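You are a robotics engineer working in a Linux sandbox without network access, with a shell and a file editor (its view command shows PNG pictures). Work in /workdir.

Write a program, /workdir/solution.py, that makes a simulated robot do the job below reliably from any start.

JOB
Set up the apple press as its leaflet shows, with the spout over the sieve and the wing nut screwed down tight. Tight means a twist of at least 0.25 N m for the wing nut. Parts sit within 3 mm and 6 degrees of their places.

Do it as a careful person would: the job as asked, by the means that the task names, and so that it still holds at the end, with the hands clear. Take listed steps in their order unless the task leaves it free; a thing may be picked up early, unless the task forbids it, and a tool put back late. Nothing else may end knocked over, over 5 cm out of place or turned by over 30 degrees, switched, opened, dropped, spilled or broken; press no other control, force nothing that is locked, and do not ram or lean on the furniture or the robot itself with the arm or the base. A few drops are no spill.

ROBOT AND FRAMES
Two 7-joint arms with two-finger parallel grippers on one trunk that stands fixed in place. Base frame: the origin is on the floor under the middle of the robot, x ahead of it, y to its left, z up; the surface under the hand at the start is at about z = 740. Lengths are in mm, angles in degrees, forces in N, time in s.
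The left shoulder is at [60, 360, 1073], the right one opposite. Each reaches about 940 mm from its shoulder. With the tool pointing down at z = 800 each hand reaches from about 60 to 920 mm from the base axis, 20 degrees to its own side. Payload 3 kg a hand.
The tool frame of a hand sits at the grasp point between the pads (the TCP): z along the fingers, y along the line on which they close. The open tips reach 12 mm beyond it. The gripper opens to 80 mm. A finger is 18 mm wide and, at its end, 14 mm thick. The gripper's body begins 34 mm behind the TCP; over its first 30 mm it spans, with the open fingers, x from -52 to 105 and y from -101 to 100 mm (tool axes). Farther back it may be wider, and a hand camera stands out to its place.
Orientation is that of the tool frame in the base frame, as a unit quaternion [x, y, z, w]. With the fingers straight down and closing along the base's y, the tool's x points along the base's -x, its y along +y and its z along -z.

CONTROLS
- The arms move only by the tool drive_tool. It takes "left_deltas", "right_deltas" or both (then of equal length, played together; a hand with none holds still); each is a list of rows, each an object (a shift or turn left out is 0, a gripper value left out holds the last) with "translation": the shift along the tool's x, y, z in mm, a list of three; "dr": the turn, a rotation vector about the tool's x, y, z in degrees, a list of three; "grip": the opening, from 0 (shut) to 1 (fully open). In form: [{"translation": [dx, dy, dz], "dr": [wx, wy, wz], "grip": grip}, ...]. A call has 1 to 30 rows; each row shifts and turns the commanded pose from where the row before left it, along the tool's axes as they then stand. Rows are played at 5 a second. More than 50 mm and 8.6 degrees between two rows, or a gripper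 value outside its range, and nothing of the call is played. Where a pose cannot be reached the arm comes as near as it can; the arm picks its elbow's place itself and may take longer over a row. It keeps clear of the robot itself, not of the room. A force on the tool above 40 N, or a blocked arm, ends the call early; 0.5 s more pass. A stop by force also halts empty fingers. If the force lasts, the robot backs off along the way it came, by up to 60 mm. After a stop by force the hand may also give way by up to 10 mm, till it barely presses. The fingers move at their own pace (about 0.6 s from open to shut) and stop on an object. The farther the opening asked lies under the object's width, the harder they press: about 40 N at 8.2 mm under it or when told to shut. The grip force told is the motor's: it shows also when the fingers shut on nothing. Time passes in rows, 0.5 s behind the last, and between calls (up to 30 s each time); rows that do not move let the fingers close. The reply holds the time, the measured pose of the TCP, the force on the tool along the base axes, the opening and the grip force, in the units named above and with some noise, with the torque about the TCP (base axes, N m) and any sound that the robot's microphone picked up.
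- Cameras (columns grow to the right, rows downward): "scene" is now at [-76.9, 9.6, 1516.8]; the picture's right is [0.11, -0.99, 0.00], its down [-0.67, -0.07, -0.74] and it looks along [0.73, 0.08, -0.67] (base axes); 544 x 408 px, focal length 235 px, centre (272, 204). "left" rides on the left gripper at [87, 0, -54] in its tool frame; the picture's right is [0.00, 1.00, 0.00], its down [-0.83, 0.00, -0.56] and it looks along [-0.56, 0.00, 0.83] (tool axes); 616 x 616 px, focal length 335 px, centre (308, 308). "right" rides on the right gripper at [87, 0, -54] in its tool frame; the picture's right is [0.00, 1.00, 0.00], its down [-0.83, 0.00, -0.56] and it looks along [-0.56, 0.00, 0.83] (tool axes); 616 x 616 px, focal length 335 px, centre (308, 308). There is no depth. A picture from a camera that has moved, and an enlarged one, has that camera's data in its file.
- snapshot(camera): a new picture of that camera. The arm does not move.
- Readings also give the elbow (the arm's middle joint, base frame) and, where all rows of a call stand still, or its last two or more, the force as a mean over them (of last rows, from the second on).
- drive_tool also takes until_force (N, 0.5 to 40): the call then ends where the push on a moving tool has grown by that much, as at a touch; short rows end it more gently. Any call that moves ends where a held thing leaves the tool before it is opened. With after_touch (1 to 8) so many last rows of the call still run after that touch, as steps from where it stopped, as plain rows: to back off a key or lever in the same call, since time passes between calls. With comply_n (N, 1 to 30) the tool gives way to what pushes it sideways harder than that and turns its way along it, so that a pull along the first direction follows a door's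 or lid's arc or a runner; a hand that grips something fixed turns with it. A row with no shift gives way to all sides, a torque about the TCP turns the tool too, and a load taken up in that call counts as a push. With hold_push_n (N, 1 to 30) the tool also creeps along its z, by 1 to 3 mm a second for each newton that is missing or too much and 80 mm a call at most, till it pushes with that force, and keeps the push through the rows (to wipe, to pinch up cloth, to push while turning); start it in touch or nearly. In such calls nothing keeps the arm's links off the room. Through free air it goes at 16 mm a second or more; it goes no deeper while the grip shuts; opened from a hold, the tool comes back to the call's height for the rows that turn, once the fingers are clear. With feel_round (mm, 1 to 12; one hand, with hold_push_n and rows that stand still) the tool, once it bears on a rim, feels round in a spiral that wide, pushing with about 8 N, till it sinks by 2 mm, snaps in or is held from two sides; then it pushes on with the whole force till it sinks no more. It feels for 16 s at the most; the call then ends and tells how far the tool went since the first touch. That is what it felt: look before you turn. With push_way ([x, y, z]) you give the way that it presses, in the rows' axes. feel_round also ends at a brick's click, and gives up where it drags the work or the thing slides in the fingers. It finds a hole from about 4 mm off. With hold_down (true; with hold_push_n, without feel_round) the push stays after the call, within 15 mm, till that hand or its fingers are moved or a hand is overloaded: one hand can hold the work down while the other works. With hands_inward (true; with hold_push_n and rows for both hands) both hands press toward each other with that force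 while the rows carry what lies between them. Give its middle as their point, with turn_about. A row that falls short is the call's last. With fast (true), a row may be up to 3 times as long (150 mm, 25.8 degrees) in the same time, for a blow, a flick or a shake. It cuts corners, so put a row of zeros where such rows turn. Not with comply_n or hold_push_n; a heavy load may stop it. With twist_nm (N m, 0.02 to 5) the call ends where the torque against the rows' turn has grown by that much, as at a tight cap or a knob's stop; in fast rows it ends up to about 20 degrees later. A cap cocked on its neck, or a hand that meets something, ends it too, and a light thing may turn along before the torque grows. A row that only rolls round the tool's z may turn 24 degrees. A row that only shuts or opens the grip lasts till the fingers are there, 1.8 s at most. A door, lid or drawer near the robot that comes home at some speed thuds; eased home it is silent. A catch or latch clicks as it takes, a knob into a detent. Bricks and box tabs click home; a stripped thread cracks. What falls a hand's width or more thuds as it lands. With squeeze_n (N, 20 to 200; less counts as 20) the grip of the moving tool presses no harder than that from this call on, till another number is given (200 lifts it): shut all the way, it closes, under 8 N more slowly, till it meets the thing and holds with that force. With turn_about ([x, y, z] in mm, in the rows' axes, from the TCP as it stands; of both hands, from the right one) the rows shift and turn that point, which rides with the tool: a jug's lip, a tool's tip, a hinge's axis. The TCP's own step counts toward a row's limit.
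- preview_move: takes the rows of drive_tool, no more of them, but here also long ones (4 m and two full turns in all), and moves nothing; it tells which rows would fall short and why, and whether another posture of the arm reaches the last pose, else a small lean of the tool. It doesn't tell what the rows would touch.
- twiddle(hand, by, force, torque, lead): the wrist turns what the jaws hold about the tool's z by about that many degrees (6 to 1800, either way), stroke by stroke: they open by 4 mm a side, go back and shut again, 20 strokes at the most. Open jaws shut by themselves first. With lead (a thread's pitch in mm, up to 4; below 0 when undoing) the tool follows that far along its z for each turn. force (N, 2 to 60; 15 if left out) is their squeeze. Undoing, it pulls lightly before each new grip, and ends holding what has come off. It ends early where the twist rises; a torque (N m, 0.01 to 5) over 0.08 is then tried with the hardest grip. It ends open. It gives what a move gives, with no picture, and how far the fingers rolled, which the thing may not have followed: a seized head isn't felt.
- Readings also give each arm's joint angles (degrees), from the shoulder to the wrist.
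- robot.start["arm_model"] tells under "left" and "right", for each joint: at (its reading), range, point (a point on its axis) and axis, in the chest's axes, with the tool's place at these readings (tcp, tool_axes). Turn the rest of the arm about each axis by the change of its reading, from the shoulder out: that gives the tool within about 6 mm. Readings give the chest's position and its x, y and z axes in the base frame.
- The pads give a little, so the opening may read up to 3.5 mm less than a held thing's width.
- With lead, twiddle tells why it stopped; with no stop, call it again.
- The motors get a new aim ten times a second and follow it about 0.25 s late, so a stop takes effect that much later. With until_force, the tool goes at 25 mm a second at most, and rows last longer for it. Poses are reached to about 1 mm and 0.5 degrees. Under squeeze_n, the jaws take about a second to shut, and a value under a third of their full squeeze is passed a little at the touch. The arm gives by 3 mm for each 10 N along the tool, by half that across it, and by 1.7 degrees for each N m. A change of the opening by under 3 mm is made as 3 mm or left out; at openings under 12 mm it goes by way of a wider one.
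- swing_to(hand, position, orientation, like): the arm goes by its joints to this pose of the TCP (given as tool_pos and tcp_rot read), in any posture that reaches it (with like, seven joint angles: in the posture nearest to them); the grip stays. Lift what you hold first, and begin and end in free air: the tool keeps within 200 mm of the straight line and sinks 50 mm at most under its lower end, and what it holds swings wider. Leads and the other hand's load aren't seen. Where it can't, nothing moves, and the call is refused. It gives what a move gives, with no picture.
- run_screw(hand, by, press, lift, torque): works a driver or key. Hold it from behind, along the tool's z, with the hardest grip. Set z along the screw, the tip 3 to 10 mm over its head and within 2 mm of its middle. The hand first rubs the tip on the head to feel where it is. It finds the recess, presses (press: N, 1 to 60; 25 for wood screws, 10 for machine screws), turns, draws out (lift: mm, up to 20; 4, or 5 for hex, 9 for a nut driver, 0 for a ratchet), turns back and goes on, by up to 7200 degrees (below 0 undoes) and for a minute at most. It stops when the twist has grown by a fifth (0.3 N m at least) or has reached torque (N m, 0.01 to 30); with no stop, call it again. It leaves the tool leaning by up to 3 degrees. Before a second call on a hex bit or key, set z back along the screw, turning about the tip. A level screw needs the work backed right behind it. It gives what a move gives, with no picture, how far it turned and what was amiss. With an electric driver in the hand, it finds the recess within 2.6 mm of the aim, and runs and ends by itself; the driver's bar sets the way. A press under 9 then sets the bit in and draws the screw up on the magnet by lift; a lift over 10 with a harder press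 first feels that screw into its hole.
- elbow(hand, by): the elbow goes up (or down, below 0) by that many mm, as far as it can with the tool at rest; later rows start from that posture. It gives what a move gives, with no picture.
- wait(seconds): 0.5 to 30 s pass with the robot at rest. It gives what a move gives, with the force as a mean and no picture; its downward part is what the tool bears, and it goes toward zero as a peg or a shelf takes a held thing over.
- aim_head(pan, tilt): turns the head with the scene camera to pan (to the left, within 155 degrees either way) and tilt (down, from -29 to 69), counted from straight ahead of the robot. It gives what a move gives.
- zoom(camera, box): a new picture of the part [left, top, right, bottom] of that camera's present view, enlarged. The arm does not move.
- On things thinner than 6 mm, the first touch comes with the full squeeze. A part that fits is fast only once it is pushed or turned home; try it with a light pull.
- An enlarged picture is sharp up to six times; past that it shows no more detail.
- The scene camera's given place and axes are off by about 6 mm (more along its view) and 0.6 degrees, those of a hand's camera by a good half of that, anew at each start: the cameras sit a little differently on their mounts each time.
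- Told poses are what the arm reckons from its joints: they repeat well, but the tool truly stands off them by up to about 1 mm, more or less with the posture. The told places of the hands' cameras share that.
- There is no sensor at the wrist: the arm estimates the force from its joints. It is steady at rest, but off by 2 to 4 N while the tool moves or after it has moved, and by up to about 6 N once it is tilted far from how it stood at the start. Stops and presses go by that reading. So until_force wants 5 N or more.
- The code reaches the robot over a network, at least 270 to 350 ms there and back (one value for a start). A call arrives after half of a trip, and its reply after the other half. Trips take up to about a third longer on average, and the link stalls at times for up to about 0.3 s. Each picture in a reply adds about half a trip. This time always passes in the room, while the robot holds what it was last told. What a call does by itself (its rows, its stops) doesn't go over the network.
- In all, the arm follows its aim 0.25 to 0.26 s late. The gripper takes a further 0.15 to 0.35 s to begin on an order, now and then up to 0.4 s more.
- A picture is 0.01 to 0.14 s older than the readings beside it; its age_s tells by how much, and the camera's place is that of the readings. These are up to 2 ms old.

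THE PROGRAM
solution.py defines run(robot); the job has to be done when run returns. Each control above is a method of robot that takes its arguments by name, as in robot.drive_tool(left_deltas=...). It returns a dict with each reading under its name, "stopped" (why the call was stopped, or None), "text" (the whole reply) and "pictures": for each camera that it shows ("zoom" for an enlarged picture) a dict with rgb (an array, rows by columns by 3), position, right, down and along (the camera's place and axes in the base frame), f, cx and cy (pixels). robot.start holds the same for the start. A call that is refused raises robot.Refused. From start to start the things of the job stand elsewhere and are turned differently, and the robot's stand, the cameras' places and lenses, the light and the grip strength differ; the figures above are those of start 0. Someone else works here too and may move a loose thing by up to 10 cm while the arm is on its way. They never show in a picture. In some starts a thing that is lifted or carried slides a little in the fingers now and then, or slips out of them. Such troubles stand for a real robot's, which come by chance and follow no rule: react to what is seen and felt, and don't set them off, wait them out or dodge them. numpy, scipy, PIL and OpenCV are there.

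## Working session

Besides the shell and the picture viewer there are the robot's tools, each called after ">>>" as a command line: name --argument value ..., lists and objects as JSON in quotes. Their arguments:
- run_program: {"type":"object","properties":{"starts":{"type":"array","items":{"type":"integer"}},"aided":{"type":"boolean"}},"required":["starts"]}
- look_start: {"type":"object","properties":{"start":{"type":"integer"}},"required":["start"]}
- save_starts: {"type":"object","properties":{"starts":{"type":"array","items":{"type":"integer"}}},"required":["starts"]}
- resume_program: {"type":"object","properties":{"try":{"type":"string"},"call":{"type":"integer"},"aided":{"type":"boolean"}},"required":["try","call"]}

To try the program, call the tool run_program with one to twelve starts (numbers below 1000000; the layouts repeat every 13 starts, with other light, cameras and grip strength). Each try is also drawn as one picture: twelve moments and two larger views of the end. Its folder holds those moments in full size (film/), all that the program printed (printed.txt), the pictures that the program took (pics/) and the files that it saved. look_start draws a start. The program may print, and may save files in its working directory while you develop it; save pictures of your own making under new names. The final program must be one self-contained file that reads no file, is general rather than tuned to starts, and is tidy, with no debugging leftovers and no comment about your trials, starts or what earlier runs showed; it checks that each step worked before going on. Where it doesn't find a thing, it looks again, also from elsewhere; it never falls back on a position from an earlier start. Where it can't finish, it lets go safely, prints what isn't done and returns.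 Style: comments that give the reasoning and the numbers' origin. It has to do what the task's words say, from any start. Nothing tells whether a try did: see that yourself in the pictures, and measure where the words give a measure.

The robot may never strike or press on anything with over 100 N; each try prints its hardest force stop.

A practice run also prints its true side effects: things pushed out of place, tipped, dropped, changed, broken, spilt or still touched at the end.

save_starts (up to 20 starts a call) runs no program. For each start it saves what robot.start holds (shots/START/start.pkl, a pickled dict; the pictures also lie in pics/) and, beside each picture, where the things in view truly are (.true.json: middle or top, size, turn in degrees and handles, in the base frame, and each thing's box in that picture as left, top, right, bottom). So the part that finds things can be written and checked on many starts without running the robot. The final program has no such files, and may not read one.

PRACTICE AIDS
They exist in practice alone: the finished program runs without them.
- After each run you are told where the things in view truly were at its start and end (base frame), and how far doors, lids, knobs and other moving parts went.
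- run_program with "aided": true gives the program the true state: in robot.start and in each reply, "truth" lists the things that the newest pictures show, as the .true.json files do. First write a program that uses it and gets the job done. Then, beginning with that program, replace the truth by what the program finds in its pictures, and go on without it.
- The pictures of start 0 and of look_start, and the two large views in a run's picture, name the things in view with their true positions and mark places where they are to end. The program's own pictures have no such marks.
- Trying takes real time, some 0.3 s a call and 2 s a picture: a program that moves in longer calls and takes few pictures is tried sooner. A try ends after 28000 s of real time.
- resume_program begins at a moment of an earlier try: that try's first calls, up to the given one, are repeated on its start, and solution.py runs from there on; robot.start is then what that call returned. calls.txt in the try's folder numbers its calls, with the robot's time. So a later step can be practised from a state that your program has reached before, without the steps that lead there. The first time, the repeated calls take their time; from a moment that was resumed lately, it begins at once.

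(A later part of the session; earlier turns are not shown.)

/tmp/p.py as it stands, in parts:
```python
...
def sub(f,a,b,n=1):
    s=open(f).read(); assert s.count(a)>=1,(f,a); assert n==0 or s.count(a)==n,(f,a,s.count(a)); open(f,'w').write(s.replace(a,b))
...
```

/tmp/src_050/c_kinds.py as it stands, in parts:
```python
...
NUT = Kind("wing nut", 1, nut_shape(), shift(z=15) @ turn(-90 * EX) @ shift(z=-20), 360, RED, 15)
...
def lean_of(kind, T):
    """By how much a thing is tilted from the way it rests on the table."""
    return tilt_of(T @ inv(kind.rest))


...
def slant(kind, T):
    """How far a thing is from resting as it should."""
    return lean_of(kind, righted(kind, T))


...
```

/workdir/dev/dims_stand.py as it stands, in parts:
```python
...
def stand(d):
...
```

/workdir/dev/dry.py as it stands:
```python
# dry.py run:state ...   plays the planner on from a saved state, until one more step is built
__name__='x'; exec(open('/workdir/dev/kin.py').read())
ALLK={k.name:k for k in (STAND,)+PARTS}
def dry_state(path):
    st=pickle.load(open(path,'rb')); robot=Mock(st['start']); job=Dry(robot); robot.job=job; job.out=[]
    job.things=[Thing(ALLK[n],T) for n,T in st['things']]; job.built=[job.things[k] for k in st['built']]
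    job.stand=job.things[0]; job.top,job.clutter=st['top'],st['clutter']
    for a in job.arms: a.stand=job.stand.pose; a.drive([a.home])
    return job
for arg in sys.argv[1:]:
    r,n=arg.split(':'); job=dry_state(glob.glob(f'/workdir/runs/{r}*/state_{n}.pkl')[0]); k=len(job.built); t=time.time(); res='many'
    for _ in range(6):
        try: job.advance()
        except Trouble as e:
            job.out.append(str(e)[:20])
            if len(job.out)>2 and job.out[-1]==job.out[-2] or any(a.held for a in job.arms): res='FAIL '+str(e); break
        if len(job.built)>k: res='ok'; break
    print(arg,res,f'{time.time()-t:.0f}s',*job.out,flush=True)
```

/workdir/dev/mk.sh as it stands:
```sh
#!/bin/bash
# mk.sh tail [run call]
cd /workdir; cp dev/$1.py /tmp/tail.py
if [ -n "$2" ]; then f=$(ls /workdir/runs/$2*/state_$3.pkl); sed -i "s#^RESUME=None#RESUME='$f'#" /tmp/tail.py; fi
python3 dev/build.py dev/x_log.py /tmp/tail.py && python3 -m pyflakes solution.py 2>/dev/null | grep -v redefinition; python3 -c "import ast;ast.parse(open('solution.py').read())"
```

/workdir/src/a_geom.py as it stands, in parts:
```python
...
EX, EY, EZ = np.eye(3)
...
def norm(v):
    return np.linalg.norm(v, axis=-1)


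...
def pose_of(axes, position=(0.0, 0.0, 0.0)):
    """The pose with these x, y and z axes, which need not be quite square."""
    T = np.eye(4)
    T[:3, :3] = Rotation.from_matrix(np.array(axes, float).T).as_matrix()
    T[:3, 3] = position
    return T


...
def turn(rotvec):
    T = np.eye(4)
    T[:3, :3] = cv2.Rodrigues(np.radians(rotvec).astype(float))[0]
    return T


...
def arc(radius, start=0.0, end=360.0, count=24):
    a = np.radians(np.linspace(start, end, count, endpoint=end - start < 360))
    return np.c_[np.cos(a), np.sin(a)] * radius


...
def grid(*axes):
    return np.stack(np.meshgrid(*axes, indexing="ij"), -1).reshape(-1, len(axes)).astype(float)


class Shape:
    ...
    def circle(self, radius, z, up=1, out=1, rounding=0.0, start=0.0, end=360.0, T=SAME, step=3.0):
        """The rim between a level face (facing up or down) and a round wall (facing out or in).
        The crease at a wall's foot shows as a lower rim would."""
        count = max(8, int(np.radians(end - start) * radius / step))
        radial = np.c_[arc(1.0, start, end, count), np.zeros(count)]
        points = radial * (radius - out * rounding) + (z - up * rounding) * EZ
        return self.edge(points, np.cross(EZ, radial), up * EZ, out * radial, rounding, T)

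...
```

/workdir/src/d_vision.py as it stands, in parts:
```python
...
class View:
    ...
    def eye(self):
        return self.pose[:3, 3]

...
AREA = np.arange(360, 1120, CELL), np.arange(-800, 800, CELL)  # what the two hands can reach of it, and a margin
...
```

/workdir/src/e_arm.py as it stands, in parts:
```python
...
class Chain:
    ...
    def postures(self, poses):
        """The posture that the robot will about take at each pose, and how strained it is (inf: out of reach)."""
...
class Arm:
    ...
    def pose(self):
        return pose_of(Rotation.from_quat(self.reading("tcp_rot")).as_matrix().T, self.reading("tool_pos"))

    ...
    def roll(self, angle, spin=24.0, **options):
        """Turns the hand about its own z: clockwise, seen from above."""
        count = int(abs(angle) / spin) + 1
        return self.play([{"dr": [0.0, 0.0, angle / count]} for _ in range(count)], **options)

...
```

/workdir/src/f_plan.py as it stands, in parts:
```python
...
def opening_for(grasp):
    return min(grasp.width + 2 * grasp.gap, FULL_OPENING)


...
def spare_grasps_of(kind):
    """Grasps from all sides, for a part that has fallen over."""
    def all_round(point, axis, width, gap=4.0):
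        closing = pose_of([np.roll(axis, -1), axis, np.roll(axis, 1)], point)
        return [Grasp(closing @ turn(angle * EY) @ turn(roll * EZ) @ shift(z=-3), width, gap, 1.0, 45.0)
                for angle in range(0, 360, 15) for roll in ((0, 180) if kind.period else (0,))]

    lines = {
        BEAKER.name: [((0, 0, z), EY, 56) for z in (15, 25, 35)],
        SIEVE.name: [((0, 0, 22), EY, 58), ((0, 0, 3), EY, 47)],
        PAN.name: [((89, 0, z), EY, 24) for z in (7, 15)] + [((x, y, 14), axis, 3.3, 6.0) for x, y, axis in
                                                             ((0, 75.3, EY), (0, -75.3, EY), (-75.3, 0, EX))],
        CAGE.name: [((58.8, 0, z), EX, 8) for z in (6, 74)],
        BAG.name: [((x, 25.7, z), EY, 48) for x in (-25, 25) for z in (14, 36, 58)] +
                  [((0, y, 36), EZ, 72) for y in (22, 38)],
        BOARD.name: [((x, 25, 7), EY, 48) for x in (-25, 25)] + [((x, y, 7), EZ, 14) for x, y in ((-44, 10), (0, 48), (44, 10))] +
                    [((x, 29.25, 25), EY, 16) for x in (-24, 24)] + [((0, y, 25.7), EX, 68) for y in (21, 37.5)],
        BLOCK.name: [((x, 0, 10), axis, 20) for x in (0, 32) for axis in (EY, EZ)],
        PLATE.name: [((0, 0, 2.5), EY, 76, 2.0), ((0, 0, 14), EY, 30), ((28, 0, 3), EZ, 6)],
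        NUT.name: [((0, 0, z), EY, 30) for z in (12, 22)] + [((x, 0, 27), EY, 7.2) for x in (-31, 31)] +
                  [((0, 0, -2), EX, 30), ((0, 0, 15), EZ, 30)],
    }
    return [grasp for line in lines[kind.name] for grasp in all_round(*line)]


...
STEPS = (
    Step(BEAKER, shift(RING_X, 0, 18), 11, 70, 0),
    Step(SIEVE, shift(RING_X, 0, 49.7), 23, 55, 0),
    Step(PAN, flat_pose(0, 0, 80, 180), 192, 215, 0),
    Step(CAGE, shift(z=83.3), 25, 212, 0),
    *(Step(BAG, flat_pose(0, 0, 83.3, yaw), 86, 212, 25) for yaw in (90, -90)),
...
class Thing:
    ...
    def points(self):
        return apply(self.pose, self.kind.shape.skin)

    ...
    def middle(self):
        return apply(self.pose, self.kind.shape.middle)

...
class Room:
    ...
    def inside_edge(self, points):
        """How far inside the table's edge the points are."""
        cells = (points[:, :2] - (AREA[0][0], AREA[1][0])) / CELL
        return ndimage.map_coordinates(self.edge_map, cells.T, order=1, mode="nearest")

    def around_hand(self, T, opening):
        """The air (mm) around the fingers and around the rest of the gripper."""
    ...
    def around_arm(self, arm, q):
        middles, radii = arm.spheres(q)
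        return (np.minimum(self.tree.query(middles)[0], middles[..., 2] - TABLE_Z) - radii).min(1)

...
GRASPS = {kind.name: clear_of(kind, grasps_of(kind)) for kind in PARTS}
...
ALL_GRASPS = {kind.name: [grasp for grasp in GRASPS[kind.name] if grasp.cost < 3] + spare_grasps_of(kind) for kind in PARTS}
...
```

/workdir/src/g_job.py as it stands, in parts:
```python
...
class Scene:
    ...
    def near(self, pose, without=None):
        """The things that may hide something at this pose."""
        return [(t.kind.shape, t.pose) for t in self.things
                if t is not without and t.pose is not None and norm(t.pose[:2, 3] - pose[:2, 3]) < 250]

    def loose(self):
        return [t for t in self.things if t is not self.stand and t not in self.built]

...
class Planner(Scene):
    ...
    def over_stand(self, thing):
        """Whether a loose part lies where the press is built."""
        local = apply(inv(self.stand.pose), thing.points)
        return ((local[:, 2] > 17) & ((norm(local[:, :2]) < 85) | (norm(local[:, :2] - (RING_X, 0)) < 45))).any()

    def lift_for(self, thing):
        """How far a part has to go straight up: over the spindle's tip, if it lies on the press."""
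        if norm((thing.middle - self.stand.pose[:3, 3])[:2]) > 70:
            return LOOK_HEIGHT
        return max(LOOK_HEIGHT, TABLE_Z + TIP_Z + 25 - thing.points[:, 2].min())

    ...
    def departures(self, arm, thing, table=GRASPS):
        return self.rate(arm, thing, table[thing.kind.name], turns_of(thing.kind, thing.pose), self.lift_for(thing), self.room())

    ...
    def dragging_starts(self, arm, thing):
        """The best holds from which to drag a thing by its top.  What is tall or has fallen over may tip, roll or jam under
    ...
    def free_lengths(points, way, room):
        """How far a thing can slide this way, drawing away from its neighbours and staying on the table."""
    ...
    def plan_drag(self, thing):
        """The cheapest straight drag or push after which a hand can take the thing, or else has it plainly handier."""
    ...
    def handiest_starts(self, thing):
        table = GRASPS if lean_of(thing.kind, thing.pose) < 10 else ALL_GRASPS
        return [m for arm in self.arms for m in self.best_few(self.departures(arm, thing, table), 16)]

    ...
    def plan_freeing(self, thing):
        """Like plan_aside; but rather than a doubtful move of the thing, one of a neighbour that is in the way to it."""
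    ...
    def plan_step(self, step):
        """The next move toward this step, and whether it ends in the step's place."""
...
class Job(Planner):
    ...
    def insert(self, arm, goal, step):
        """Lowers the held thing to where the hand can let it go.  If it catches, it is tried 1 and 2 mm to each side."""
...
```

```bash
cd /workdir && cat > dev/t_nut.py <<'E'
import sys; sys.argv=sys.argv[:1]
exec(open('/workdir/dev/dry.py').read())
np.set_printoptions(precision=1,suppress=True,linewidth=200)
job=dry_state('/workdir/runs/070_start137/state_882.pkl')
t=[t for t in job.loose() if t.kind is NUT][0]
print(t.pose, lean_of(NUT,t.pose), slant(NUT,t.pose), t.fallen, t.points[:,2].min(), t.points[:,2].max(), job.over_stand(t), job.lift_for(t))
print(job.stand.pose, len(job.clutter))
for arm in job.arms:
    for tab,n in ((GRASPS,'G'),(ALL_GRASPS,'A')):
        d=job.departures(arm,t,tab); ok=[m for m in d if np.isfinite(m.cost)]
        print(arm.side,n,len(d),len(ok),sorted(round(m.cost+m.grasp.cost,1) for m in ok)[:8])
st=job.handiest_starts(t); print(len(st)); print([ (round(m.cost,1)) if m else None for m in map(job.plan_landing,st)])
print('drag',job.plan_drag(t) is not None)
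m=job.plan_freeing(t); print(m and (m.cost,m.arm.side,m.grasp.width))
m,f=job.plan_step(STEPS[-1]); print(m and (m.cost,m.arm.side,m.grasp.width),f)
room=job.room()
for arm in job.arms:
  for g in GRASPS[NUT.name]:
    T=t.pose@g.pose
    q,s=arm.chain.postures(T[None]); 
    print(arm.side,T[:3,3],T[:3,2],s.round(1),room.around_arm(arm,q).round(),np.array(room.around_hand(T,opening_for(g))))
E
OMP_NUM_THREADS=1 python3 dev/t_nut.py
```

```text
[[ -0.2   0.1   1.  452.5]
 [ -0.9   0.3  -0.2 106. ]
 [ -0.3  -1.    0.1 755.1]
 [  0.    0.    0.    1. ]] 17.83781372593395 17.83781372593395 False 740.1503530759978 773.2175915424245 False 90.0
[[  1.    0.    0.  635.6]
 [ -0.    1.    0.   53.4]
 [  0.    0.    1.  740.2]
 [  0.    0.    0.    1. ]] 9350
left G 26 0 []
left A 314 0 []
right G 26 0 []
right A 314 0 []
0
[]
drag False
None
None False
left [471.9  68.6 750.1] [ 0.1  0.7 -0.7] [0.9] [23.] [ -9.8 -35.1]
left [471.8  69.2 750.6] [ 0.1  0.5 -0.9] [1.] [45.] [-9.4 -4.5]
left [471.7  69.8 751.1] [ 0.1  0.3 -1. ] [inf] [48.] [-7.9  0. ]
left [471.6  70.7 751. ] [ 0.2  0.  -1. ] [inf] [52.] [-6.3  0. ]
left [471.6  71.3 750.6] [ 0.2 -0.2 -1. ] [inf] [56.] [-7.9  0. ]
left [471.5  71.7 751. ] [ 0.2 -0.3 -0.9] [inf] [58.] [-8.5  0. ]
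left [471.6  71.5 750.8] [ 0.2 -0.2 -1. ] [0.5] [58.] [-8.2  0. ]
left [471.6  70.7 751. ] [ 0.2  0.  -1. ] [0.] [52.] [-6.3  0. ]
left [471.7  69.8 751.1] [ 0.1  0.3 -1. ] [0.1] [48.] [-7.9  0. ]
left [471.8  69.2 750.6] [ 0.1  0.5 -0.9] [0.1] [45.] [-9.4  0. ]
left [471.9  68.9 749.9] [ 0.1  0.7 -0.8] [0.1] [30.] [-10.1   0. ]
left [472.   68.4 750.1] [ 0.   0.8 -0.6] [0.1] [18.] [-9.5 -3.8]
left [472.   68.  749.8] [ 0.   0.9 -0.5] [0.1] [-4.] [ -8.9 -15.8]
left [484.2 125.9 768.3] [ 0.4  0.6 -0.7] [inf] [44.] [  0.  -20.6]
left [484.6 126.4 768.8] [ 0.3  0.5 -0.8] [inf] [50.] [0. 0.]
left [484.9 126.9 769.4] [ 0.1  0.3 -1. ] [inf] [56.] [0. 0.]
left [485.4 127.6 769.3] [-0.   0.1 -1. ] [0.4] [54.] [0. 0.]
left [485.7 128.2 769. ] [-0.1 -0.1 -1. ] [0.1] [52.] [0. 0.]
left [485.9 128.5 769.4] [-0.2 -0.2 -1. ] [0.1] [54.] [0. 0.]
left [486.1 128.8 769.3] [-0.3 -0.4 -0.9] [0.2] [59.] [0. 0.]
left [485.8 128.3 769.2] [-0.1 -0.2 -1. ] [0.1] [53.] [0. 0.]
left [485.4 127.6 769.3] [-0.   0.1 -1. ] [0.] [54.] [0. 0.]
left [484.9 126.9 769.4] [ 0.1  0.3 -1. ] [0.1] [56.] [0. 0.]
left [484.6 126.4 768.8] [ 0.3  0.5 -0.8] [0.2] [50.] [0. 0.]
left [484.4 126.2 768.2] [ 0.3  0.6 -0.7] [0.2] [47.] [0. 0.]
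left [484.1 125.7 768.3] [ 0.4  0.7 -0.6] [0.2] [32.] [0. 0.]
right [471.9  68.6 750.1] [ 0.1  0.7 -0.7] [1.] [23.] [ -9.8 -35.1]
right [471.8  69.2 750.6] [ 0.1  0.5 -0.9] [0.5] [45.] [-9.4 -4.5]
right [471.7  69.8 751.1] [ 0.1  0.3 -1. ] [0.1] [48.] [-7.9  0. ]
right [471.6  70.7 751. ] [ 0.2  0.  -1. ] [0.] [52.] [-6.3  0. ]
right [471.6  71.3 750.6] [ 0.2 -0.2 -1. ] [0.] [56.] [-7.9  0. ]
right [471.5  71.7 751. ] [ 0.2 -0.3 -0.9] [0.1] [58.] [-8.5  0. ]
right [471.6  71.5 750.8] [ 0.2 -0.2 -1. ] [inf] [58.] [-8.2  0. ]
right [471.6  70.7 751. ] [ 0.2  0.  -1. ] [inf] [52.] [-6.3  0. ]
right [471.7  69.8 751.1] [ 0.1  0.3 -1. ] [inf] [48.] [-7.9  0. ]
right [471.8  69.2 750.6] [ 0.1  0.5 -0.9] [0.8] [45.] [-9.4  0. ]
right [471.9  68.9 749.9] [ 0.1  0.7 -0.8] [0.8] [30.] [-10.1   0. ]
right [472.   68.4 750.1] [ 0.   0.8 -0.6] [0.9] [18.] [-9.5 -3.8]
right [472.   68.  749.8] [ 0.   0.9 -0.5] [0.9] [-4.] [ -8.9 -15.8]
right [484.2 125.9 768.3] [ 0.4  0.6 -0.7] [inf] [35.] [  0.  -20.6]
right [484.6 126.4 768.8] [ 0.3  0.5 -0.8] [0.7] [50.] [0. 0.]
right [484.9 126.9 769.4] [ 0.1  0.3 -1. ] [0.] [56.] [0. 0.]
right [485.4 127.6 769.3] [-0.   0.1 -1. ] [0.] [54.] [0. 0.]
right [485.7 128.2 769. ] [-0.1 -0.1 -1. ] [0.] [52.] [0. 0.]
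right [485.9 128.5 769.4] [-0.2 -0.2 -1. ] [0.] [54.] [0. 0.]
right [486.1 128.8 769.3] [-0.3 -0.4 -0.9] [0.] [59.] [0. 0.]
right [485.8 128.3 769.2] [-0.1 -0.2 -1. ] [0.5] [53.] [0. 0.]
right [485.4 127.6 769.3] [-0.   0.1 -1. ] [0.6] [54.] [0. 0.]
right [484.9 126.9 769.4] [ 0.1  0.3 -1. ] [0.8] [56.] [0. 0.]
right [484.6 126.4 768.8] [ 0.3  0.5 -0.8] [1.7] [50.] [0. 0.]
right [484.4 126.2 768.2] [ 0.3  0.6 -0.7] [inf] [47.] [0. 0.]
right [484.1 125.7 768.3] [ 0.4  0.7 -0.6] [inf] [16.] [0. 0.]
```

```bash
cd /workdir && cat >> dev/t_nut.py <<'E'
c=job.clutter; near=c[norm(c[:,:2]-t.middle[:2])<170]; print(len(near), near.min(0), near.max(0))
import cv2
img=np.full((700,700,3),255,np.uint8)
def px(p): return int(350-(p[1]-100)*1.0), int(600-(p[0]-350)*1.0)
for th in job.things:
    for p in th.points[::3]: cv2.circle(img,px(p),1,(180,180,180),-1)
for p in c[np.argsort(c[:,2])]: 
    h=np.clip((p[2]-740)/250,0,1); cv2.circle(img,px(p),2,(int(255*(1-h)),0,int(255*h)),-1)
cv2.imwrite('/tmp/cl.png',img)
E
sed -i 's/^for arm in job.arms:$/for arm in []:/; s/^st=job.handiest.*//; s/^print(.drag.*//; s/^m=job.plan_freeing.*//; s/^m,f=job.*//' dev/t_nut.py; OMP_NUM_THREADS=1 python3 dev/t_nut.py | tail -2; grep -n "def clutter" -A42 src/d_vision.py; grep -n "def table_map" -A25 src/d_vision.py
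```

```text
 [  0.    0.    1.  740.2]
 [  0.    0.    0.    1. ]] 9350
402:def clutter(views, top, known):
403-    """Points on whatever else stands on the table (the leaflet, fruit), and a fence along its far edges.
404-
405-    A spot in the air is free if any view shows the green table behind it; it is taken if a view shows
406-    something there that is neither the table nor a known thing, and it stands on other such spots."""
407-    leaflet = [(LEAFLET_SHAPE, pose) for pose in [find_leaflet(views)] if pose is not None]
408-    xs, ys, zs = AREA[0][::3], AREA[1][::3], TABLE_Z + np.arange(36, 320, 12)
409-    spots = grid(xs, ys, zs)
410-    free, strange = np.zeros((2, len(spots)), bool)
411-    for view in views:
412-        unknown = view.free.copy()
413-        for shape, pose in known + leaflet:
414-            pixels = view.project(apply(pose, shape.skin))
415-            if np.abs(pixels).max() < 3000:  # not behind the camera
416-                cv2.fillConvexPoly(unknown, cv2.convexHull(pixels.astype(np.int32)), 0)
417-        free |= view.shows(TABLE_COLOUR, spots) & view.sees(spots)
418-        strange |= view.sample(cv2.erode(unknown, np.ones((9, 9), np.uint8)), view.project(spots)) > 0
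419-    free, strange = (v.reshape(len(xs), len(ys), -1) for v in (free, strange))
420-    top = top[::3, ::3]
421-    base = ndimage.binary_opening(strange[..., 0] & ~free[..., 0] & ndimage.binary_erosion(top, iterations=3))
422-    taken = np.logical_and.accumulate(~free, axis=2) & base[..., None]
423-    taken &= ~ndimage.binary_erosion(taken)
424-    # Beyond the table there may be walls, except toward the robot.
425-    fence = ndimage.binary_dilation(top, iterations=3) & ~ndimage.binary_dilation(top, iterations=2)
426-    fence &= np.arange(len(xs))[:, None] > np.argwhere(top)[:, 0].min() + 8
427-    taken[..., ::2] |= fence[..., None]
428-    return np.vstack([spots[taken.ravel()]] + [apply(pose, shape.skin) for shape, pose in leaflet])
429-
430-
221:def table_map(views):
222-    """The cells of the table top: the convex hull of its large green patches."""
223-    green = ndimage.binary_opening(colour_map(TABLE_COLOUR, 0, views) > 0.6, np.ones((7, 7)))
224-    top = np.zeros(green.shape, np.uint8)
225-    if green.any():
226-        cv2.fillConvexPoly(top, cv2.convexHull(np.argwhere(green)[:, ::-1].astype(np.int32)), 1)
227-    return top > 0
228-
229-
230-def likely_places(kind, views, where, known, number):
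231-    """Poses on the cells `where`, and off the known things, at which the kind's footprint fits a patch of its colour.
232-    The best come first."""
233-    patch = colour_map(kind.colour, kind.cut, views)
234-    rest = shift(*-apply(kind.rest, kind.shape.middle)[:2]) @ kind.rest
235-    skin = apply(rest, kind.shape.skin)
236-    half = int(norm(skin[:, :2]).max() / CELL) + 4
237-    angles = np.arange(0, kind.period, 15) if kind.period > 90 else [0]
238-    scores = []
239-    for angle in angles:
240-        inside, hull = np.zeros((2, 2 * half + 1, 2 * half + 1), np.uint8)
241-        at = np.rint(apply(turn(angle * EZ), skin)[:, 1::-1] / CELL + half).astype(np.int32)
242-        inside[at[:, 1], at[:, 0]] = 1
243-        inside = cv2.morphologyEx(inside, cv2.MORPH_CLOSE, np.ones((3, 3), np.uint8))
244-        cv2.fillConvexPoly(hull, cv2.convexHull(at), 1)
245-        around = cv2.dilate(hull, np.ones((7, 7), np.uint8)) - hull
246-        scores.append(cv2.filter2D(patch, -1, (inside / inside.sum() - around / around.sum()).astype(np.float32)))Traceback (most recent call last):
  File "/workdir/dev/t_nut.py", line 22, in <module>
    c=job.clutter; near=c[norm(c[:,:2]-t.middle[:2])<170]; print(len(near), near.min(0), near.max(0))
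                                                                            ~~~~~~~~^^^
    return umr_minimum(a, axis, None, out, keepdims, initial, where)
ValueError: zero-size array to reduction operation minimum which has no identity
```

View /tmp/cl.png

```text
The path /tmp/cl.png does not exist. Please provide a valid path.
```

```bash
cd /workdir && cat > dev/t_nut.py <<'E'
import sys; sys.argv=sys.argv[:1]
exec(open('/workdir/dev/dry.py').read())
np.set_printoptions(precision=1,suppress=True,linewidth=200)
job=dry_state('/workdir/runs/070_start137/state_882.pkl')
t=[t for t in job.loose() if t.kind is NUT][0]
room=job.room(t); points=t.points[::3]
print('inside',room.inside_edge(points).min())
print('drags',[(m.arm.side,round(m.cost,1)) for arm in job.arms for m in job.dragging_starts(arm,t)])
for w in np.c_[arc(1.0, count=20), np.zeros(20)]:
    print(w, job.free_lengths(points,w,room), np.array([room.tree.query(points+w*by)[0].min() for by in (0,5,10,15,20,30,50,100)]), np.array([room.inside_edge(points+w*by).min() for by in (25,50,100)]))
import cv2
img=np.full((700,700,3),255,np.uint8)
def px(p): return int(350-(p[1]-100)*2.0), int(690-(p[0]-380)*2.0)
for c,tp in zip(grid(*AREA),job.top.ravel()):
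    if tp: cv2.circle(img,px(c),3,(200,240,200),-1)
for th in job.things:
    for p in th.points: cv2.circle(img,px(p),1,(0,0,200) if th is t else (150,150,150),-1)
cv2.imwrite('/tmp/cl.png',img)
E
OMP_NUM_THREADS=1 python3 dev/t_nut.py; grep -n "def nut_shape" -A12 src/b_shapes.py; cat dev/kinwedge.py
```

```text
inside 20.744294164126245
drags [('left', np.float64(0.4)), ('left', np.float64(0.5)), ('left', np.float64(0.4)), ('left', np.float64(0.6)), ('left', np.float64(0.5)), ('right', np.float64(0.2)), ('right', np.float64(0.3)), ('right', np.float64(0.2)), ('right', np.float64(0.3)), ('right', np.float64(0.4))]
[1. 0. 0.] [] [1.8 1.9 1.6 0.6 2.5 1.3 1.4 1.3] [ 45.7  70.7 120.7]
[1.  0.3 0. ] [] [1.8 2.5 1.2 1.5 2.2 1.2 0.3 1.9] [ 44.5  68.3 115.8]
[0.8 0.6 0. ] [] [1.8 1.9 0.3 1.4 2.  1.6 1.3 2.5] [ 41.   61.2 101.6]
[0.6 0.8 0. ] [] [1.8 0.5 2.  1.2 1.  2.1 1.6 0.2] [35.4 50.1 79.5]
[0.3 1.  0. ] [] [ 1.8  0.9  0.9  1.3  2.4  0.5  2.4 13.6] [28.5 36.2 51.6]
[0. 1. 0.] [] [ 1.8  1.8  1.9  1.9  2.   2.2  3.4 20.5] [20.7 20.7 20.7]
[-0.3  1.   0. ] [] [ 1.8  3.2  3.5  3.7  3.7  7.7 18.4 38.8] [ 13.    5.3 -14.2]
[-0.6  0.8  0. ] [] [ 1.8  4.6  3.4  3.4  5.7 11.4 29.4 62.1] [  6.  -12.6 -42. ]
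[-0.8  0.6  0. ] [] [ 1.8  4.4  3.4  6.   7.9 15.4 34.  81.5] [ -3.  -23.7 -64.2]
[-1.   0.3  0. ] [] [ 1.8  3.8  3.8  7.3  9.6 17.8 36.3 85.5] [ -7.  -30.8 -72. ]
[-1.  0.  0.] [] [ 1.8  3.4  4.7  7.4 10.3 19.  38.3 87.9] [ -8.3 -33.3 -72. ]
[-1.  -0.3  0. ] [] [ 1.8  3.5  3.7  7.1  9.7 17.4 35.6 82.4] [ -7.  -30.8 -72. ]
[-0.8 -0.6  0. ] [] [ 1.8  4.   3.4  5.7  7.8 13.4 28.4 67.8] [ -3.  -23.7 -64.2]
[-0.6 -0.8  0. ] [] [ 1.8  4.3  3.4  3.2  5.2  8.5 17.7 45.4] [  6.  -12.6 -42. ]
[-0.3 -1.   0. ] [] [ 1.8  3.   3.2  3.7  3.8  3.7  7.2 18.1] [ 13.    5.3 -14.2]
[-0. -1.  0.] [] [1.8 1.7 1.6 1.5 1.4 1.2 1.1 1.8] [20.7 20.7 20.7]
[ 0.3 -1.   0. ] [] [1.8 1.1 1.4 2.2 1.3 1.8 0.9 0.9] [28.5 36.2 51.6]
[ 0.6 -0.8  0. ] [] [1.8 1.8 1.8 1.3 0.8 2.4 0.7 0.9] [35.4 50.1 79.5]
[ 0.8 -0.6  0. ] [] [1.8 2.  0.4 1.7 2.3 1.6 0.8 0.6] [ 41.   61.2 101.6]
[ 1.  -0.3  0. ] [] [1.8 1.  1.8 1.7 1.6 1.1 0.5 1.5] [ 44.5  68.3 115.8]
103:def nut_shape():
104-    """The wings spread along x."""
105-    s = Shape().solid(arc(15, count=16), 0, 30).circle(14.7, 0, up=-1, step=2).circle(13.8, 29.8, step=2).rod(15, 0, 7)
106-    wing = np.array([(14, 6.9), (40, 16), (40, 40), (26.2, 40), (14, 29.1)])
107-    for angle in (0, 180):
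108-        s.slab(wing, -3.6, 3.6, 1.0, turn(angle * EZ) @ turn(90 * EX), step=2.5)
109-    s.edges = s.edges[(norm(s.edges[:, :2]) > 16.5) | (s.edges[:, 12] != 1.0)]  # the wings' roots are in the hub
110-    return s
111-
112-
# kinwedge.py first last kinds...   parts that have dropped and lie against the stand's base
__name__='x'; exec(open('/workdir/dev/kin.py').read())
def wedge(name,n):
    kind=KINDS[name]; k=[s.kind for s in STEPS].index(kind)
    job=make(n); rng=np.random.default_rng(n+100*k)
    for s in STEPS[:k]:
        t=[t for t in job.loose() if t.kind is s.kind][0]; t.pose=job.stand.pose@s.place; job.built.append(t)
    thing=[t for t in job.loose() if t.kind is kind][0]; room=job.room(thing); b=job.stand.middle
    job.things=[t for t in job.things if t is thing or t in job.built or t.kind is not kind]
    for _ in range(300):
        R=np.eye(4); R[:3,:3]=Rotation.random(random_state=rng).as_matrix(); T=righted(kind,toppled(kind,toppled(kind,R)))
        if lean_of(kind,T)<22: T=kind.rest
        way=arc(1.0,count=360)[rng.integers(360)]; j=rng.integers(12); P=job.landings(kind,T,[b[:2]])[j]; pts=apply(P,kind.shape.skin[::2]); st=cKDTree(np.vstack([t.points for t in [job.stand]+job.built]))
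        for d in range(260,60,-2):
            if st.query(pts+np.r_[way*d,0])[0].min()<3.5: break
        thing.pose=shift(*way*d)@P
        if room.tree.query(thing.points[::2])[0].min()>1.5 and room.inside_edge(thing.points[::9]).min()>0: return job,thing
    return None,None
if len(sys.argv)>3:
  for name in sys.argv[3:]:
    kind=KINDS[name]; tally=Counter()
    for n in range(int(sys.argv[1]),int(sys.argv[2])):
        job,thing=wedge(name,n)
        if not job: continue
        job.plan_fetch=lambda:None
        first=f"{lean_of(kind,thing.pose):.0f} y{thing.pose[2,1]:.1f} at{apply(inv(job.stand.pose),thing.middle)[:2].round()} d{min(norm((thing.middle-a.shoulder)[:2]) for a in job.arms):.0f}"; res='many'; t=time.time(); again=0
        for _ in range(9):
            try: job.advance()
            except KeyboardInterrupt: break
            except Trouble as e:
                again+=1
                if again>1 or any(a.held for a in job.arms): res='FAIL '+str(e); break
            if thing in job.built or kind is BOARD and not job.move.grasp.width and abs(norm((job.move.goal-job.move.source)[:3,3])-22)<.1: res='ok'; break
        tally[res[:4]]+=1
        if res!='ok' or len(job.out)>5 or time.time()-t>60: print(name,n,first,res,f'{time.time()-t:.0f}s',*job.out[:5],flush=True)
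    print(name,dict(tally),flush=True)
```

View /tmp/cl.png

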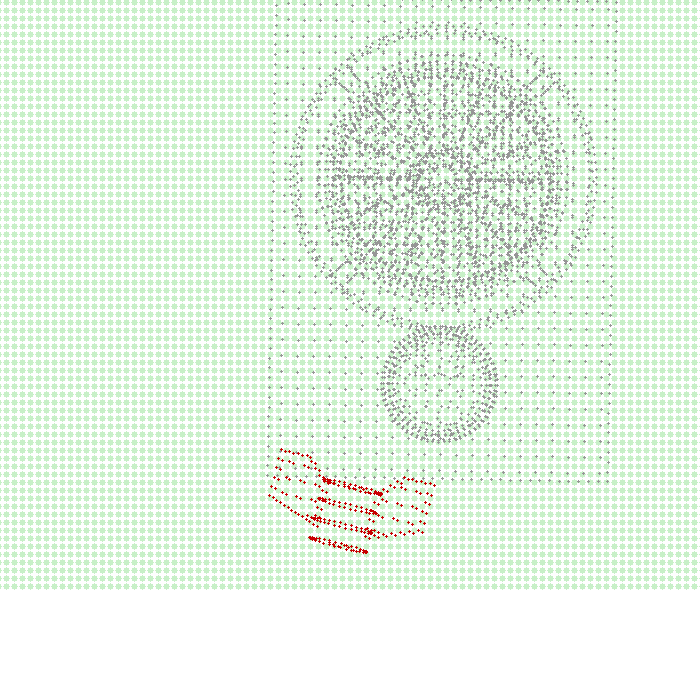

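```bash
cd /workdir/src && cat > /tmp/e1.py <<'E'
import sys; sys.path.insert(0,'/workdir/dev')
from p import *
sub('f_plan.py','''        closing = pose_of([np.roll(axis, -1), axis, np.roll(axis, 1)], point)
''','''        across = EX if axis[2] else np.cross(axis, EZ)
        closing = pose_of([across, axis, np.cross(across, axis)], point)
''')
sub('f_plan.py','''                  [((0, 0, -2), EX, 30), ((0, 0, 15), EZ, 30)],''','''                  [((0, 0, -2), turn(rocked * EZ)[:3, 0], 30) for rocked in (-17, 0, 17)] + [((0, 0, 15), EZ, 30)],''')
E
python3 /tmp/e1.py && cd .. && python3 - <<'E'
import numpy as np
for axis in np.eye(3): print(np.roll(axis,-1),axis,np.roll(axis,1), '|', (a:=np.eye(3)[0] if axis[2] else np.cross(axis,[0,0,1.])), np.cross(a,axis))
E
OMP_NUM_THREADS=1 python3 dev/dry.py 070_start137:882
```

```text
[0. 0. 1.] [1. 0. 0.] [0. 1. 0.] | [ 0. -1.  0.] [-0.  0.  1.]
[1. 0. 0.] [0. 1. 0.] [0. 0. 1.] | [1. 0. 0.] [0. 0. 1.]
[0. 1. 0.] [0. 0. 1.] [1. 0. 0.] | [1. 0. 0.] [ 0. -1.  0.]
070_start137:882 ok 9s aside-nut@13:r4.4/1.0 ->11
```

```bash
cd /workdir && grep -n "out.append" dev/kin.py; bash dev/mk.sh x_run 070_start137 882; sed -n 880,884p runs/070_start137/calls.txt | cut -c1-160; cat dev/x_run.py; (OMP_NUM_THREADS=1 timeout 1500 python3 dev/kinwedge.py 0 26 nut > /tmp/wedge_nut.txt 2>&1 &)
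```

```text
27:            m=thing.middle; T=righted(thing.kind,toppled(thing.kind,thing.pose)); s.out.append(f'->{lean_of(thing.kind,T):.0f}')
39:        if any(v>7 for v in s.mishaps.values()): s.out.append('noroute%d'%sum(v>7 for v in s.mishaps.values()))
40:        if m and (not final or m.cost>4): s.out.append(f"{'' if final else 'aside-' if m.grasp.width else 'drag-'}{m.thing.kind.name.split()[-1]}@{len(s.built)}:{m.arm.side[0]}{m.cost:.1f}/{m.grasp.cost:.1f}"+(f"({t:.0f}s)" if t>6 else ''))
880 2391.6 s drive_tool
881 2392.9 s wait
882 2393.2 s zoom
883 2413.8 s drive_tool
884 2414.1 s snapshot
RESUME=None
_run=run
def run(robot):
    try:
        if RESUME:
            job=load_state(robot,RESUME); job.assemble(); job.withdraw()
        else: _run(robot)
    except Exception:
        log(traceback.format_exc()); print(traceback.format_exc()[-300:])
    log('== end cpu',round(time.process_time()))
```

>>> resume_program --try "070_start137" --call 882 --aided true

```text
start 137: the program ran to its end; ended at 2925 s after 215 calls; force stops 0; side effects: none; picture: runs/071_start137/film.png
truly, at the start (base frame, mm): press stand middle [606.0, 54.0, 873.0], turned -91.0 degrees; juice beaker middle [515.0, 220.0, 765.0], turned -60.0 degrees; juice sieve middle [542.0, 338.0, 753.0], turned 28.0 degrees; drip pan middle [696.0, 268.0, 751.0], turned 164.0 degrees; slatted cage middle [757.0, -142.0, 780.0], turned -26.0 degrees; apple pulp bag middle [600.0, 532.0, 776.0], turned 110.0 degrees; half-moon board middle [596.0, -216.0, 756.0], turned 82.0 degrees; apple pulp bag middle [805.0, 498.0, 776.0], turned 78.0 degrees; half-moon board middle [735.0, -295.0, 756.0], turned -1.0 degrees; pressing block middle [823.0, 34.0,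 750.0], turned 6.0 degrees; pressing block middle [507.0, -129.0, 750.0], turned 1.0 degrees; pressing block middle [510.0, -231.0, 750.0], turned 69.0 degrees; pressing block middle [612.0, -451.0, 750.0], turned 123.0 degrees; pressure plate middle [488.0, -348.0, 750.0], turned 0.0 degrees; wing nut middle [460.0, 396.0, 755.0], turned 96.0 degrees
truly, at the end (base frame, mm): press stand middle [606.0, 54.0, 873.0], turned -91.0 degrees; juice beaker middle [533.0, 55.0, 783.0], turned -39.0 degrees; juice sieve middle [533.0, 56.0, 803.0], turned -93.0 degrees; drip pan middle [624.0, 53.0, 831.0], turned -92.0 degrees; slatted cage middle [635.0, 53.0, 863.0], turned 179.0 degrees; apple pulp bag middle [662.0, 53.0, 859.0], turned -91.0 degrees; half-moon board middle [608.0, 53.0, 911.0], turned 89.0 degrees; half-moon board middle [663.0, 52.0, 911.0], turned -91.0 degrees; pressing block middle [613.0, 53.0, 957.0], turned -91.0 degrees; pressing block middle [636.0, 29.0, 937.0], turned 0.0 degrees; pressing block middle [636.0, 76.0, 937.0], turned 179.0 degrees; pressing block middle [658.0, 52.0, 957.0], turned 89.0 degrees; pressure plate middle [636.0, 53.0, 977.0], turned 104.0 degrees; wing nut middle [636.0, 53.0, 1007.0], turned -31.0 degrees
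Looking again: a wing nut slipped out of the fingers.
```

```bash
cd /workdir && cat src/a_geom.py; sed -n 1,102p src/b_shapes.py
```

```text
"""Sets up the apple press as its leaflet shows, and screws its wing nut down tight.

The leaflet's order is: beaker, sieve, drip pan with its spout over the sieve, cage, two pulp bags, two half-moon
boards, two layers of two blocks, pressure plate, wing nut.

The hand cameras do the finding.  Each part has a model of its edges, which is fitted to the pictures: on the table,
again in the fingers, and once more in its place.  A planner chooses the hand, the grasp and the route, and shifts a
part first where no grasp serves for both ends.  Whatever is not as planned raises Trouble, upon which the hands are
emptied, everything is looked at again, and the job goes on from what is seen.
"""
import itertools
from collections import Counter, namedtuple
from contextlib import contextmanager
from functools import cached_property

import cv2
import numpy as np
from scipy import ndimage
from scipy.spatial import cKDTree
from scipy.spatial.transform import Rotation

# ======================================================================================
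# Geometry.  Lengths in mm, angles in degrees, poses as 4 x 4 matrices.
# ======================================================================================
EX, EY, EZ = np.eye(3)
SAME = np.eye(4)


def norm(v):
    return np.linalg.norm(v, axis=-1)


def unit(v):
    return v / np.maximum(norm(v), 1e-9)[..., None]


def wrap(angle, period=360.0):
    return (angle + period / 2) % period - period / 2


def pose_of(axes, position=(0.0, 0.0, 0.0)):
    """The pose with these x, y and z axes, which need not be quite square."""
    T = np.eye(4)
    T[:3, :3] = Rotation.from_matrix(np.array(axes, float).T).as_matrix()
    T[:3, 3] = position
    return T


def shift(x=0.0, y=0.0, z=0.0):
    T = np.eye(4)
    T[:3, 3] = x, y, z
    return T


def turn(rotvec):
    T = np.eye(4)
    T[:3, :3] = cv2.Rodrigues(np.radians(rotvec).astype(float))[0]
    return T


def inv(T):
    return np.linalg.inv(T)


def apply(T, points):
    return np.asarray(points, float) @ T[:3, :3].T + T[:3, 3]


def rotvec_of(T):
    return Rotation.from_matrix(T[..., :3, :3]).as_rotvec(degrees=True)


def heading(v):
    return np.degrees(np.arctan2(v[..., 1], v[..., 0]))


def yaw_of(T):
    return heading(T[:3, 0])


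def tilt_of(T):
    return float(np.degrees(np.arccos(np.clip(T[2, 2], -1, 1))))


def flat_pose(x, y, z, yaw):
    return shift(x, y, z) @ turn(yaw * EZ)


def raised(T, by):
    return shift(z=by) @ T


def nudged(T, step):
    """T shifted by step[:3] and turned by step[3:] about its own origin, along the outer axes."""
    out = turn(step[3:]) @ T
    out[:3, 3] = T[:3, 3] + step[:3]
    return out


def difference(A, B):
    """The step that nudges B onto A."""
    return np.r_[A[:3, 3] - B[:3, 3], rotvec_of(A @ inv(B))]


def arc(radius, start=0.0, end=360.0, count=24):
    a = np.radians(np.linspace(start, end, count, endpoint=end - start < 360))
    return np.c_[np.cos(a), np.sin(a)] * radius


def rectangle(x0, x1, y0, y1):
    return np.array([[x0, y0], [x1, y0], [x1, y1], [x0, y1]], float)


def span(half, step):
    """Values from -half to half, with 0 among them."""
    return np.arange(-(half // step), half // step + 1) * step


def grid(*axes):
    return np.stack(np.meshgrid(*axes, indexing="ij"), -1).reshape(-1, len(axes)).astype(float)


class Shape:
    """A rigid thing: convex solids (what hides), points on them (what is in the way), edges (what is seen).

    An edge sample is a point, the edge's direction, the normals of the two faces that meet there, the
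    radius by which the edge is rounded, and a flag for a drawn line.  The point is on the rounding's axis.
    """

    def __init__(self):
        self.solids = []
        self.skin = np.zeros((0, 3))
        self.edges = np.zeros((0, 14))

    @cached_property
    def middle(self):
        return (self.skin.min(0) + self.skin.max(0)) / 2

    @cached_property
    def radius(self):
        return norm(self.skin - self.middle).max()

    def solid(self, outline, z0, z1, T=SAME):
        """A prism over a convex, anticlockwise outline."""
        side = np.roll(outline, -1, 0) - outline
        normals = np.vstack([unit(np.c_[side[:, 1], -side[:, 0], np.zeros(len(side))]), -EZ, EZ])
        offsets = np.r_[(normals[:-2, :2] * outline).sum(1), -z0, z1]
        rim = np.vstack([np.linspace(p, p + s, int(norm(s) / 5) + 1, endpoint=False) for p, s in zip(outline, side)])
        inner = grid(*[np.arange(low + 4, high - 2, 8) for low, high in zip(outline.min(0), outline.max(0))])
        inner = inner[(inner @ normals[:-2, :2].T < offsets[:-2]).all(1)]
        layers = [(rim, z) for z in np.linspace(z0, z1, int((z1 - z0) / 12) + 2)] + [(inner, z0), (inner, z1)]
        self.skin = np.vstack([self.skin] + [apply(T, np.c_[flat, np.full(len(flat), z)]) for flat, z in layers])
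        normals = normals @ T[:3, :3].T
        self.solids.append((normals, offsets + normals @ T[:3, 3]))
        return self

    def tube(self, inner, outer, z0, z1, start=0.0, end=360.0, count=16, T=SAME):
        """A round wall as a ring of convex pieces."""
        angles = np.linspace(start, end, count + 1)
        for a, b in zip(angles, angles[1:]):
            self.solid(np.vstack([arc(outer, a, b, 3), arc(inner, a, b, 2)[::-1]]), z0, z1, T)
        return self

    def edge(self, points, along, face_a, face_b, rounding=0.0, T=SAME, drawn=False):
        vectors = [np.broadcast_to(v, points.shape) @ T[:3, :3].T for v in (along, face_a, face_b)]
        rows = np.hstack([apply(T, points), *vectors, np.tile([rounding, drawn], (len(points), 1))])
        self.edges = np.vstack([self.edges, rows])
        return self

    def line(self, p, q, face_a, face_b, rounding=0.0, T=SAME, step=3.0, drawn=False):
        p, q = np.array(p, float), np.array(q, float)
        count = max(2, int(norm(q - p) / step))
        points = p + np.outer((np.arange(count) + 1) / (count + 1), q - p)
        return self.edge(points, unit(q - p), face_a, face_b, rounding, T, drawn)

    def circle(self, radius, z, up=1, out=1, rounding=0.0, start=0.0, end=360.0, T=SAME, step=3.0):
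        """The rim between a level face (facing up or down) and a round wall (facing out or in).
        The crease at a wall's foot shows as a lower rim would."""
        count = max(8, int(np.radians(end - start) * radius / step))
        radial = np.c_[arc(1.0, start, end, count), np.zeros(count)]
        points = radial * (radius - out * rounding) + (z - up * rounding) * EZ
        return self.edge(points, np.cross(EZ, radial), up * EZ, out * radial, rounding, T)

    def rod(self, radius, z0, z1, step=3.0, start=0.0, end=359.9):
        """The outline of a round wall: three edges that are all rounding."""
        normals = np.c_[arc(1.0, start, end, 4), np.zeros(4)]
        for face_a, face_b in zip(normals, normals[1:]):
            self.line(z0 * EZ, z1 * EZ, face_a, face_b, radius, step=step)
        return self

    def slab(self, outline, z0, z1, rounding=0.0, T=SAME, bottom=True, step=3.0):
        """A convex prism with all its edges."""
        self.solid(outline, z0, z1, T)
        side = np.roll(outline, -1, 0) - outline
        normals = unit(np.c_[side[:, 1], -side[:, 0], np.zeros(len(side))])
        before = np.roll(normals, 1, 0)
        inward = (normals + before) / (1 + (normals * before).sum(1, keepdims=True))
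        core = np.c_[outline, np.zeros(len(outline))] - rounding * inward
        low, high = (z0 + rounding) * EZ, (z1 - rounding) * EZ
        for p, q, normal, last in zip(core, np.roll(core, -1, 0), normals, before):
            self.line(p + high, q + high, EZ, normal, rounding, T, step)
            self.line(p + low, p + high, last, normal, rounding, T, step)
            if bottom:
                self.line(p + low, q + low, -EZ, normal, rounding, T, step)
        return self

    @cached_property
    def planes(self):
        """The normals and offsets of all faces, and where each solid's faces begin."""
        normals, offsets = zip(*self.solids)
        return np.vstack(normals).T, np.concatenate(offsets), np.cumsum([0] + [len(o) for o in offsets[:-1]])

    def hides(self, T, points, eye, slack=0.4):
        """Which of the points are hidden from the eye by this shape, standing at T and shrunk by slack."""
        back = inv(T)
        local, eye = apply(back, points), apply(back, eye)
        sight = unit(eye - local)
        hidden = norm(np.cross(self.middle - eye, sight)) < self.radius if self.solids else np.zeros(len(points), bool)
        if hidden.any():
            normals, offsets, first = self.planes
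            start = (local + 2.0 * sight)[hidden]  # 2 mm off the point, so that an edge is not hidden by its own faces
            rate = (eye - start) @ normals
            at = (offsets - slack - start @ normals) / np.where(np.abs(rate) < 1e-9, 1e-9, rate)
            enter = np.maximum.reduceat(np.where(rate < 0, at, 0.0), first, 1)
            leave = np.minimum.reduceat(np.where(rate >= 0, at, 1.0), first, 1)
            hidden[hidden] = (np.maximum(enter, 0.0) < np.minimum(leave, 1.0)).any(1)
        return hidden

    def distance(self, T, points):
        """A lower bound of each point's distance from this shape standing at T; below 0 inside it."""
        normals, offsets, first = self.planes
        return np.maximum.reduceat(apply(inv(T), points) @ normals - offsets, first, 1).min(1)


# ======================================================================================
# The things.  All sizes were measured in enlarged pictures of the hand cameras.
# Each part's origin is on its bottom, on the line where the spindle will be.
# ======================================================================================
TABLE_Z = 740.0
TIP_Z = 266.0  # the spindle's tip above the table
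STITCH = 135 / 11.5  # degrees from one zigzag of a bag's seam to the next
RING_X = -102.8  # the beaker's ring; the stand's x axis runs from it to the spindle


def stand_shape():
    s = Shape().solid(rectangle(-150, 90, -85, 85), 0, 18).solid(arc(45), 18, 73).solid(arc(57.75), 73.2, 80)
    s.solid(arc(6, count=8), 80, TIP_Z).rod(6, 100, 190, step=5)
    for p, q, normal in (((-134, -83), (74, -83), -EY), ((-134, 83), (74, 83), EY),
                         ((-148, -69), (-148, 69), -EX), ((88, -69), (88, 69), EX)):
        s.line((*p, 16), (*q, 16), EZ, normal, 2, step=6).line((*p, 5.6), (*q, 5.6), -EZ, normal, 2, step=9)
    s.circle(57.75, 80, step=4).circle(57.75, 73.2, up=-1, step=6)
    ring = dict(T=shift(RING_X), step=5)
    s.circle(28.75, 23.2, out=-1, **ring).circle(32, 23.2, **ring)
    return s.circle(32, 18, up=-1, **ring).circle(28.75, 18, up=-1, out=-1, **ring)


def beaker_shape():
    s = Shape().tube(25.7, 28, 0, 50).solid(arc(26), 0, 3.5).circle(28, 50).circle(25.7, 50, out=-1).circle(28, 3.5, step=5)
    s.rod(28, 4, 46, step=8)
    s.solids = []  # glass hides nothing
    return s


def sieve_shape():
    s = Shape().tube(21, 29, 17.5, 27).solid(arc(23.5), 0, 17.5).rod(23.5, 2, 12)
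    return s.circle(29, 25.8).circle(29, 17.5, up=-1).circle(21, 24.7, out=-1).circle(23.5, 0, up=-1, step=5)


def pan_shape():
    """The spout points along x."""
    s = Shape().tube(73.5, 76.7, 0, 20.8, 9, 351, 20).solid(arc(75), 0, 3.2).solid(arc(9, count=12), 0, 22.4)
    wall = dict(start=12, end=348, step=5)
    s.circle(76.9, 20.5, rounding=1.5, **wall).circle(73.4, 20.8, out=-1, **wall)
    s.circle(76.6, 0, up=-1, rounding=1.2, **wall).circle(73.4, 3.1, up=-1, out=-1, **wall)
    s.circle(9.2, 22.5, rounding=1.2).circle(6.2, 22.4, out=-1, step=2).circle(9.2, 3.1, up=-1, step=2).rod(9.2, 5, 21, step=4)
    s.solid(rectangle(74, 98.5, -12, 12), 0, 3.2).line((98, -12, 0.3), (98, 12, 0.3), -EZ, EX, step=1.5)
    for sign in (1, -1):
        s.solid(rectangle(74, 98.5, sign * 10.5 - 1.5, sign * 10.5 + 1.5), 0, 21)
        for y, outward in ((sign * 12, sign * EY), (sign * 9, -sign * EY)):
            s.line((77, y, 21), (98.5, y, 21), EZ, outward, step=2).line((98.5, y, 3), (98.5, y, 21), EX, outward, step=2)
        s.line((77, sign * 12, 0.6), (98.5, sign * 12, 0.6), -EZ, sign * EY)
    lug = np.array([(64.3, 3), (73.5, 3), (73.5, 13), (67.3, 13), (64.3, 6.5)])
    for angle in (45, 135, 225, 315):  # the lugs that centre the cage
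        s.slab(lug, -4, 4, 0, turn(angle * EZ) @ turn(90 * EX), step=2)
    return s


def cage_shape():
    s = Shape()
    for angle in range(0, 360, 18):
        s.slab(rectangle(55, 62, -7.7, 7.7), 0, 80, 1.0, turn(angle * EZ), bottom=False, step=4)
    # The slats' upright edges lie too close together to tell apart; their tops and the hoops remain.
    s.edges = s.edges[np.abs(s.edges[:, 5]) < 0.5]
    for z in (8.5, 19, 60.5, 72):
        radial = np.c_[arc(1.0, count=50), np.zeros(50)]
        s.edge(63.4 * radial + z * EZ, np.cross(EZ, radial), radial, radial)
    return s


def bag_shape():
    """Half a round, bulging along y.  The cloth has lumps of a millimetre, so the exact place comes from
    the red zigzag seam on top."""
    s = Shape().tube(13, 52.5, 0, 72, 2, 178, 8).rod(52.3, 5, 67, 4, 9, 171)
    s.solids = Shape().tube(15, 49.5, 3, 69, 6, 174, 6).solids
    for z, up in ((72, 1), (0, -1)):
        s.circle(52.2, z, up, 1, 5, 12, 168, step=4).circle(12, z, up, -1, 5, 50, 130, step=2)
        for sign in (1, -1):
            s.line((sign * 17, 7, z - 5 * up), (sign * 46, 7, z - 5 * up), up * EZ, -EY, 5, step=4)
    for sign in (1, -1):
        s.line((sign * 46.7, 6.7, 5), (sign * 46.7, 6.7, 67), sign * EX, -EY, 5, step=4)
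    seam = np.c_[arc(1.0, 22.5, 157.5, 24) * np.tile([[34], [30]], (12, 1)), np.full(24, 72)]
    for p, q in zip(seam, seam[1:]):
        s.line(p, q, EZ, EZ, step=1.5, drawn=True)
    return s


def board_shape():
    """Half a round, bulging along y, with a batten on top."""
    s = Shape().tube(7.5, 53.8, 0, 14, 1, 179, 8).slab(rectangle(-34, 34, 21.2, 37.3), 10, 32, 1.8, bottom=False)
    s.circle(53.8, 13.7, start=5, end=175).circle(53.8, 0, up=-1, start=5, end=175, step=5)
    s.circle(7.1, 13.7, out=-1, start=20, end=160, step=2)
    for sign in (1, -1):
        s.line((sign * 9, 0.9, 13.7), (sign * 53, 0.9, 13.7), EZ, -EY).line((sign * 9, 1.2, 0), (sign * 53, 1.2, 0), -EZ, -EY)
    return s


def block_shape():
    return Shape().slab(rectangle(-42, 42, -10, 10), 0, 20, 1.35, step=2.5)


def plate_shape():
    s = Shape().solid(arc(38), 0, 5).solid(arc(15, count=16), 0, 18.5).solid(arc(13.5, count=16), 0, 20)
    s.circle(38, 5).circle(36, 7, step=6).circle(38, 0, up=-1).circle(15.8, 18.9, step=2)
    return s.circle(6.6, 20, out=-1, step=1.5)
```

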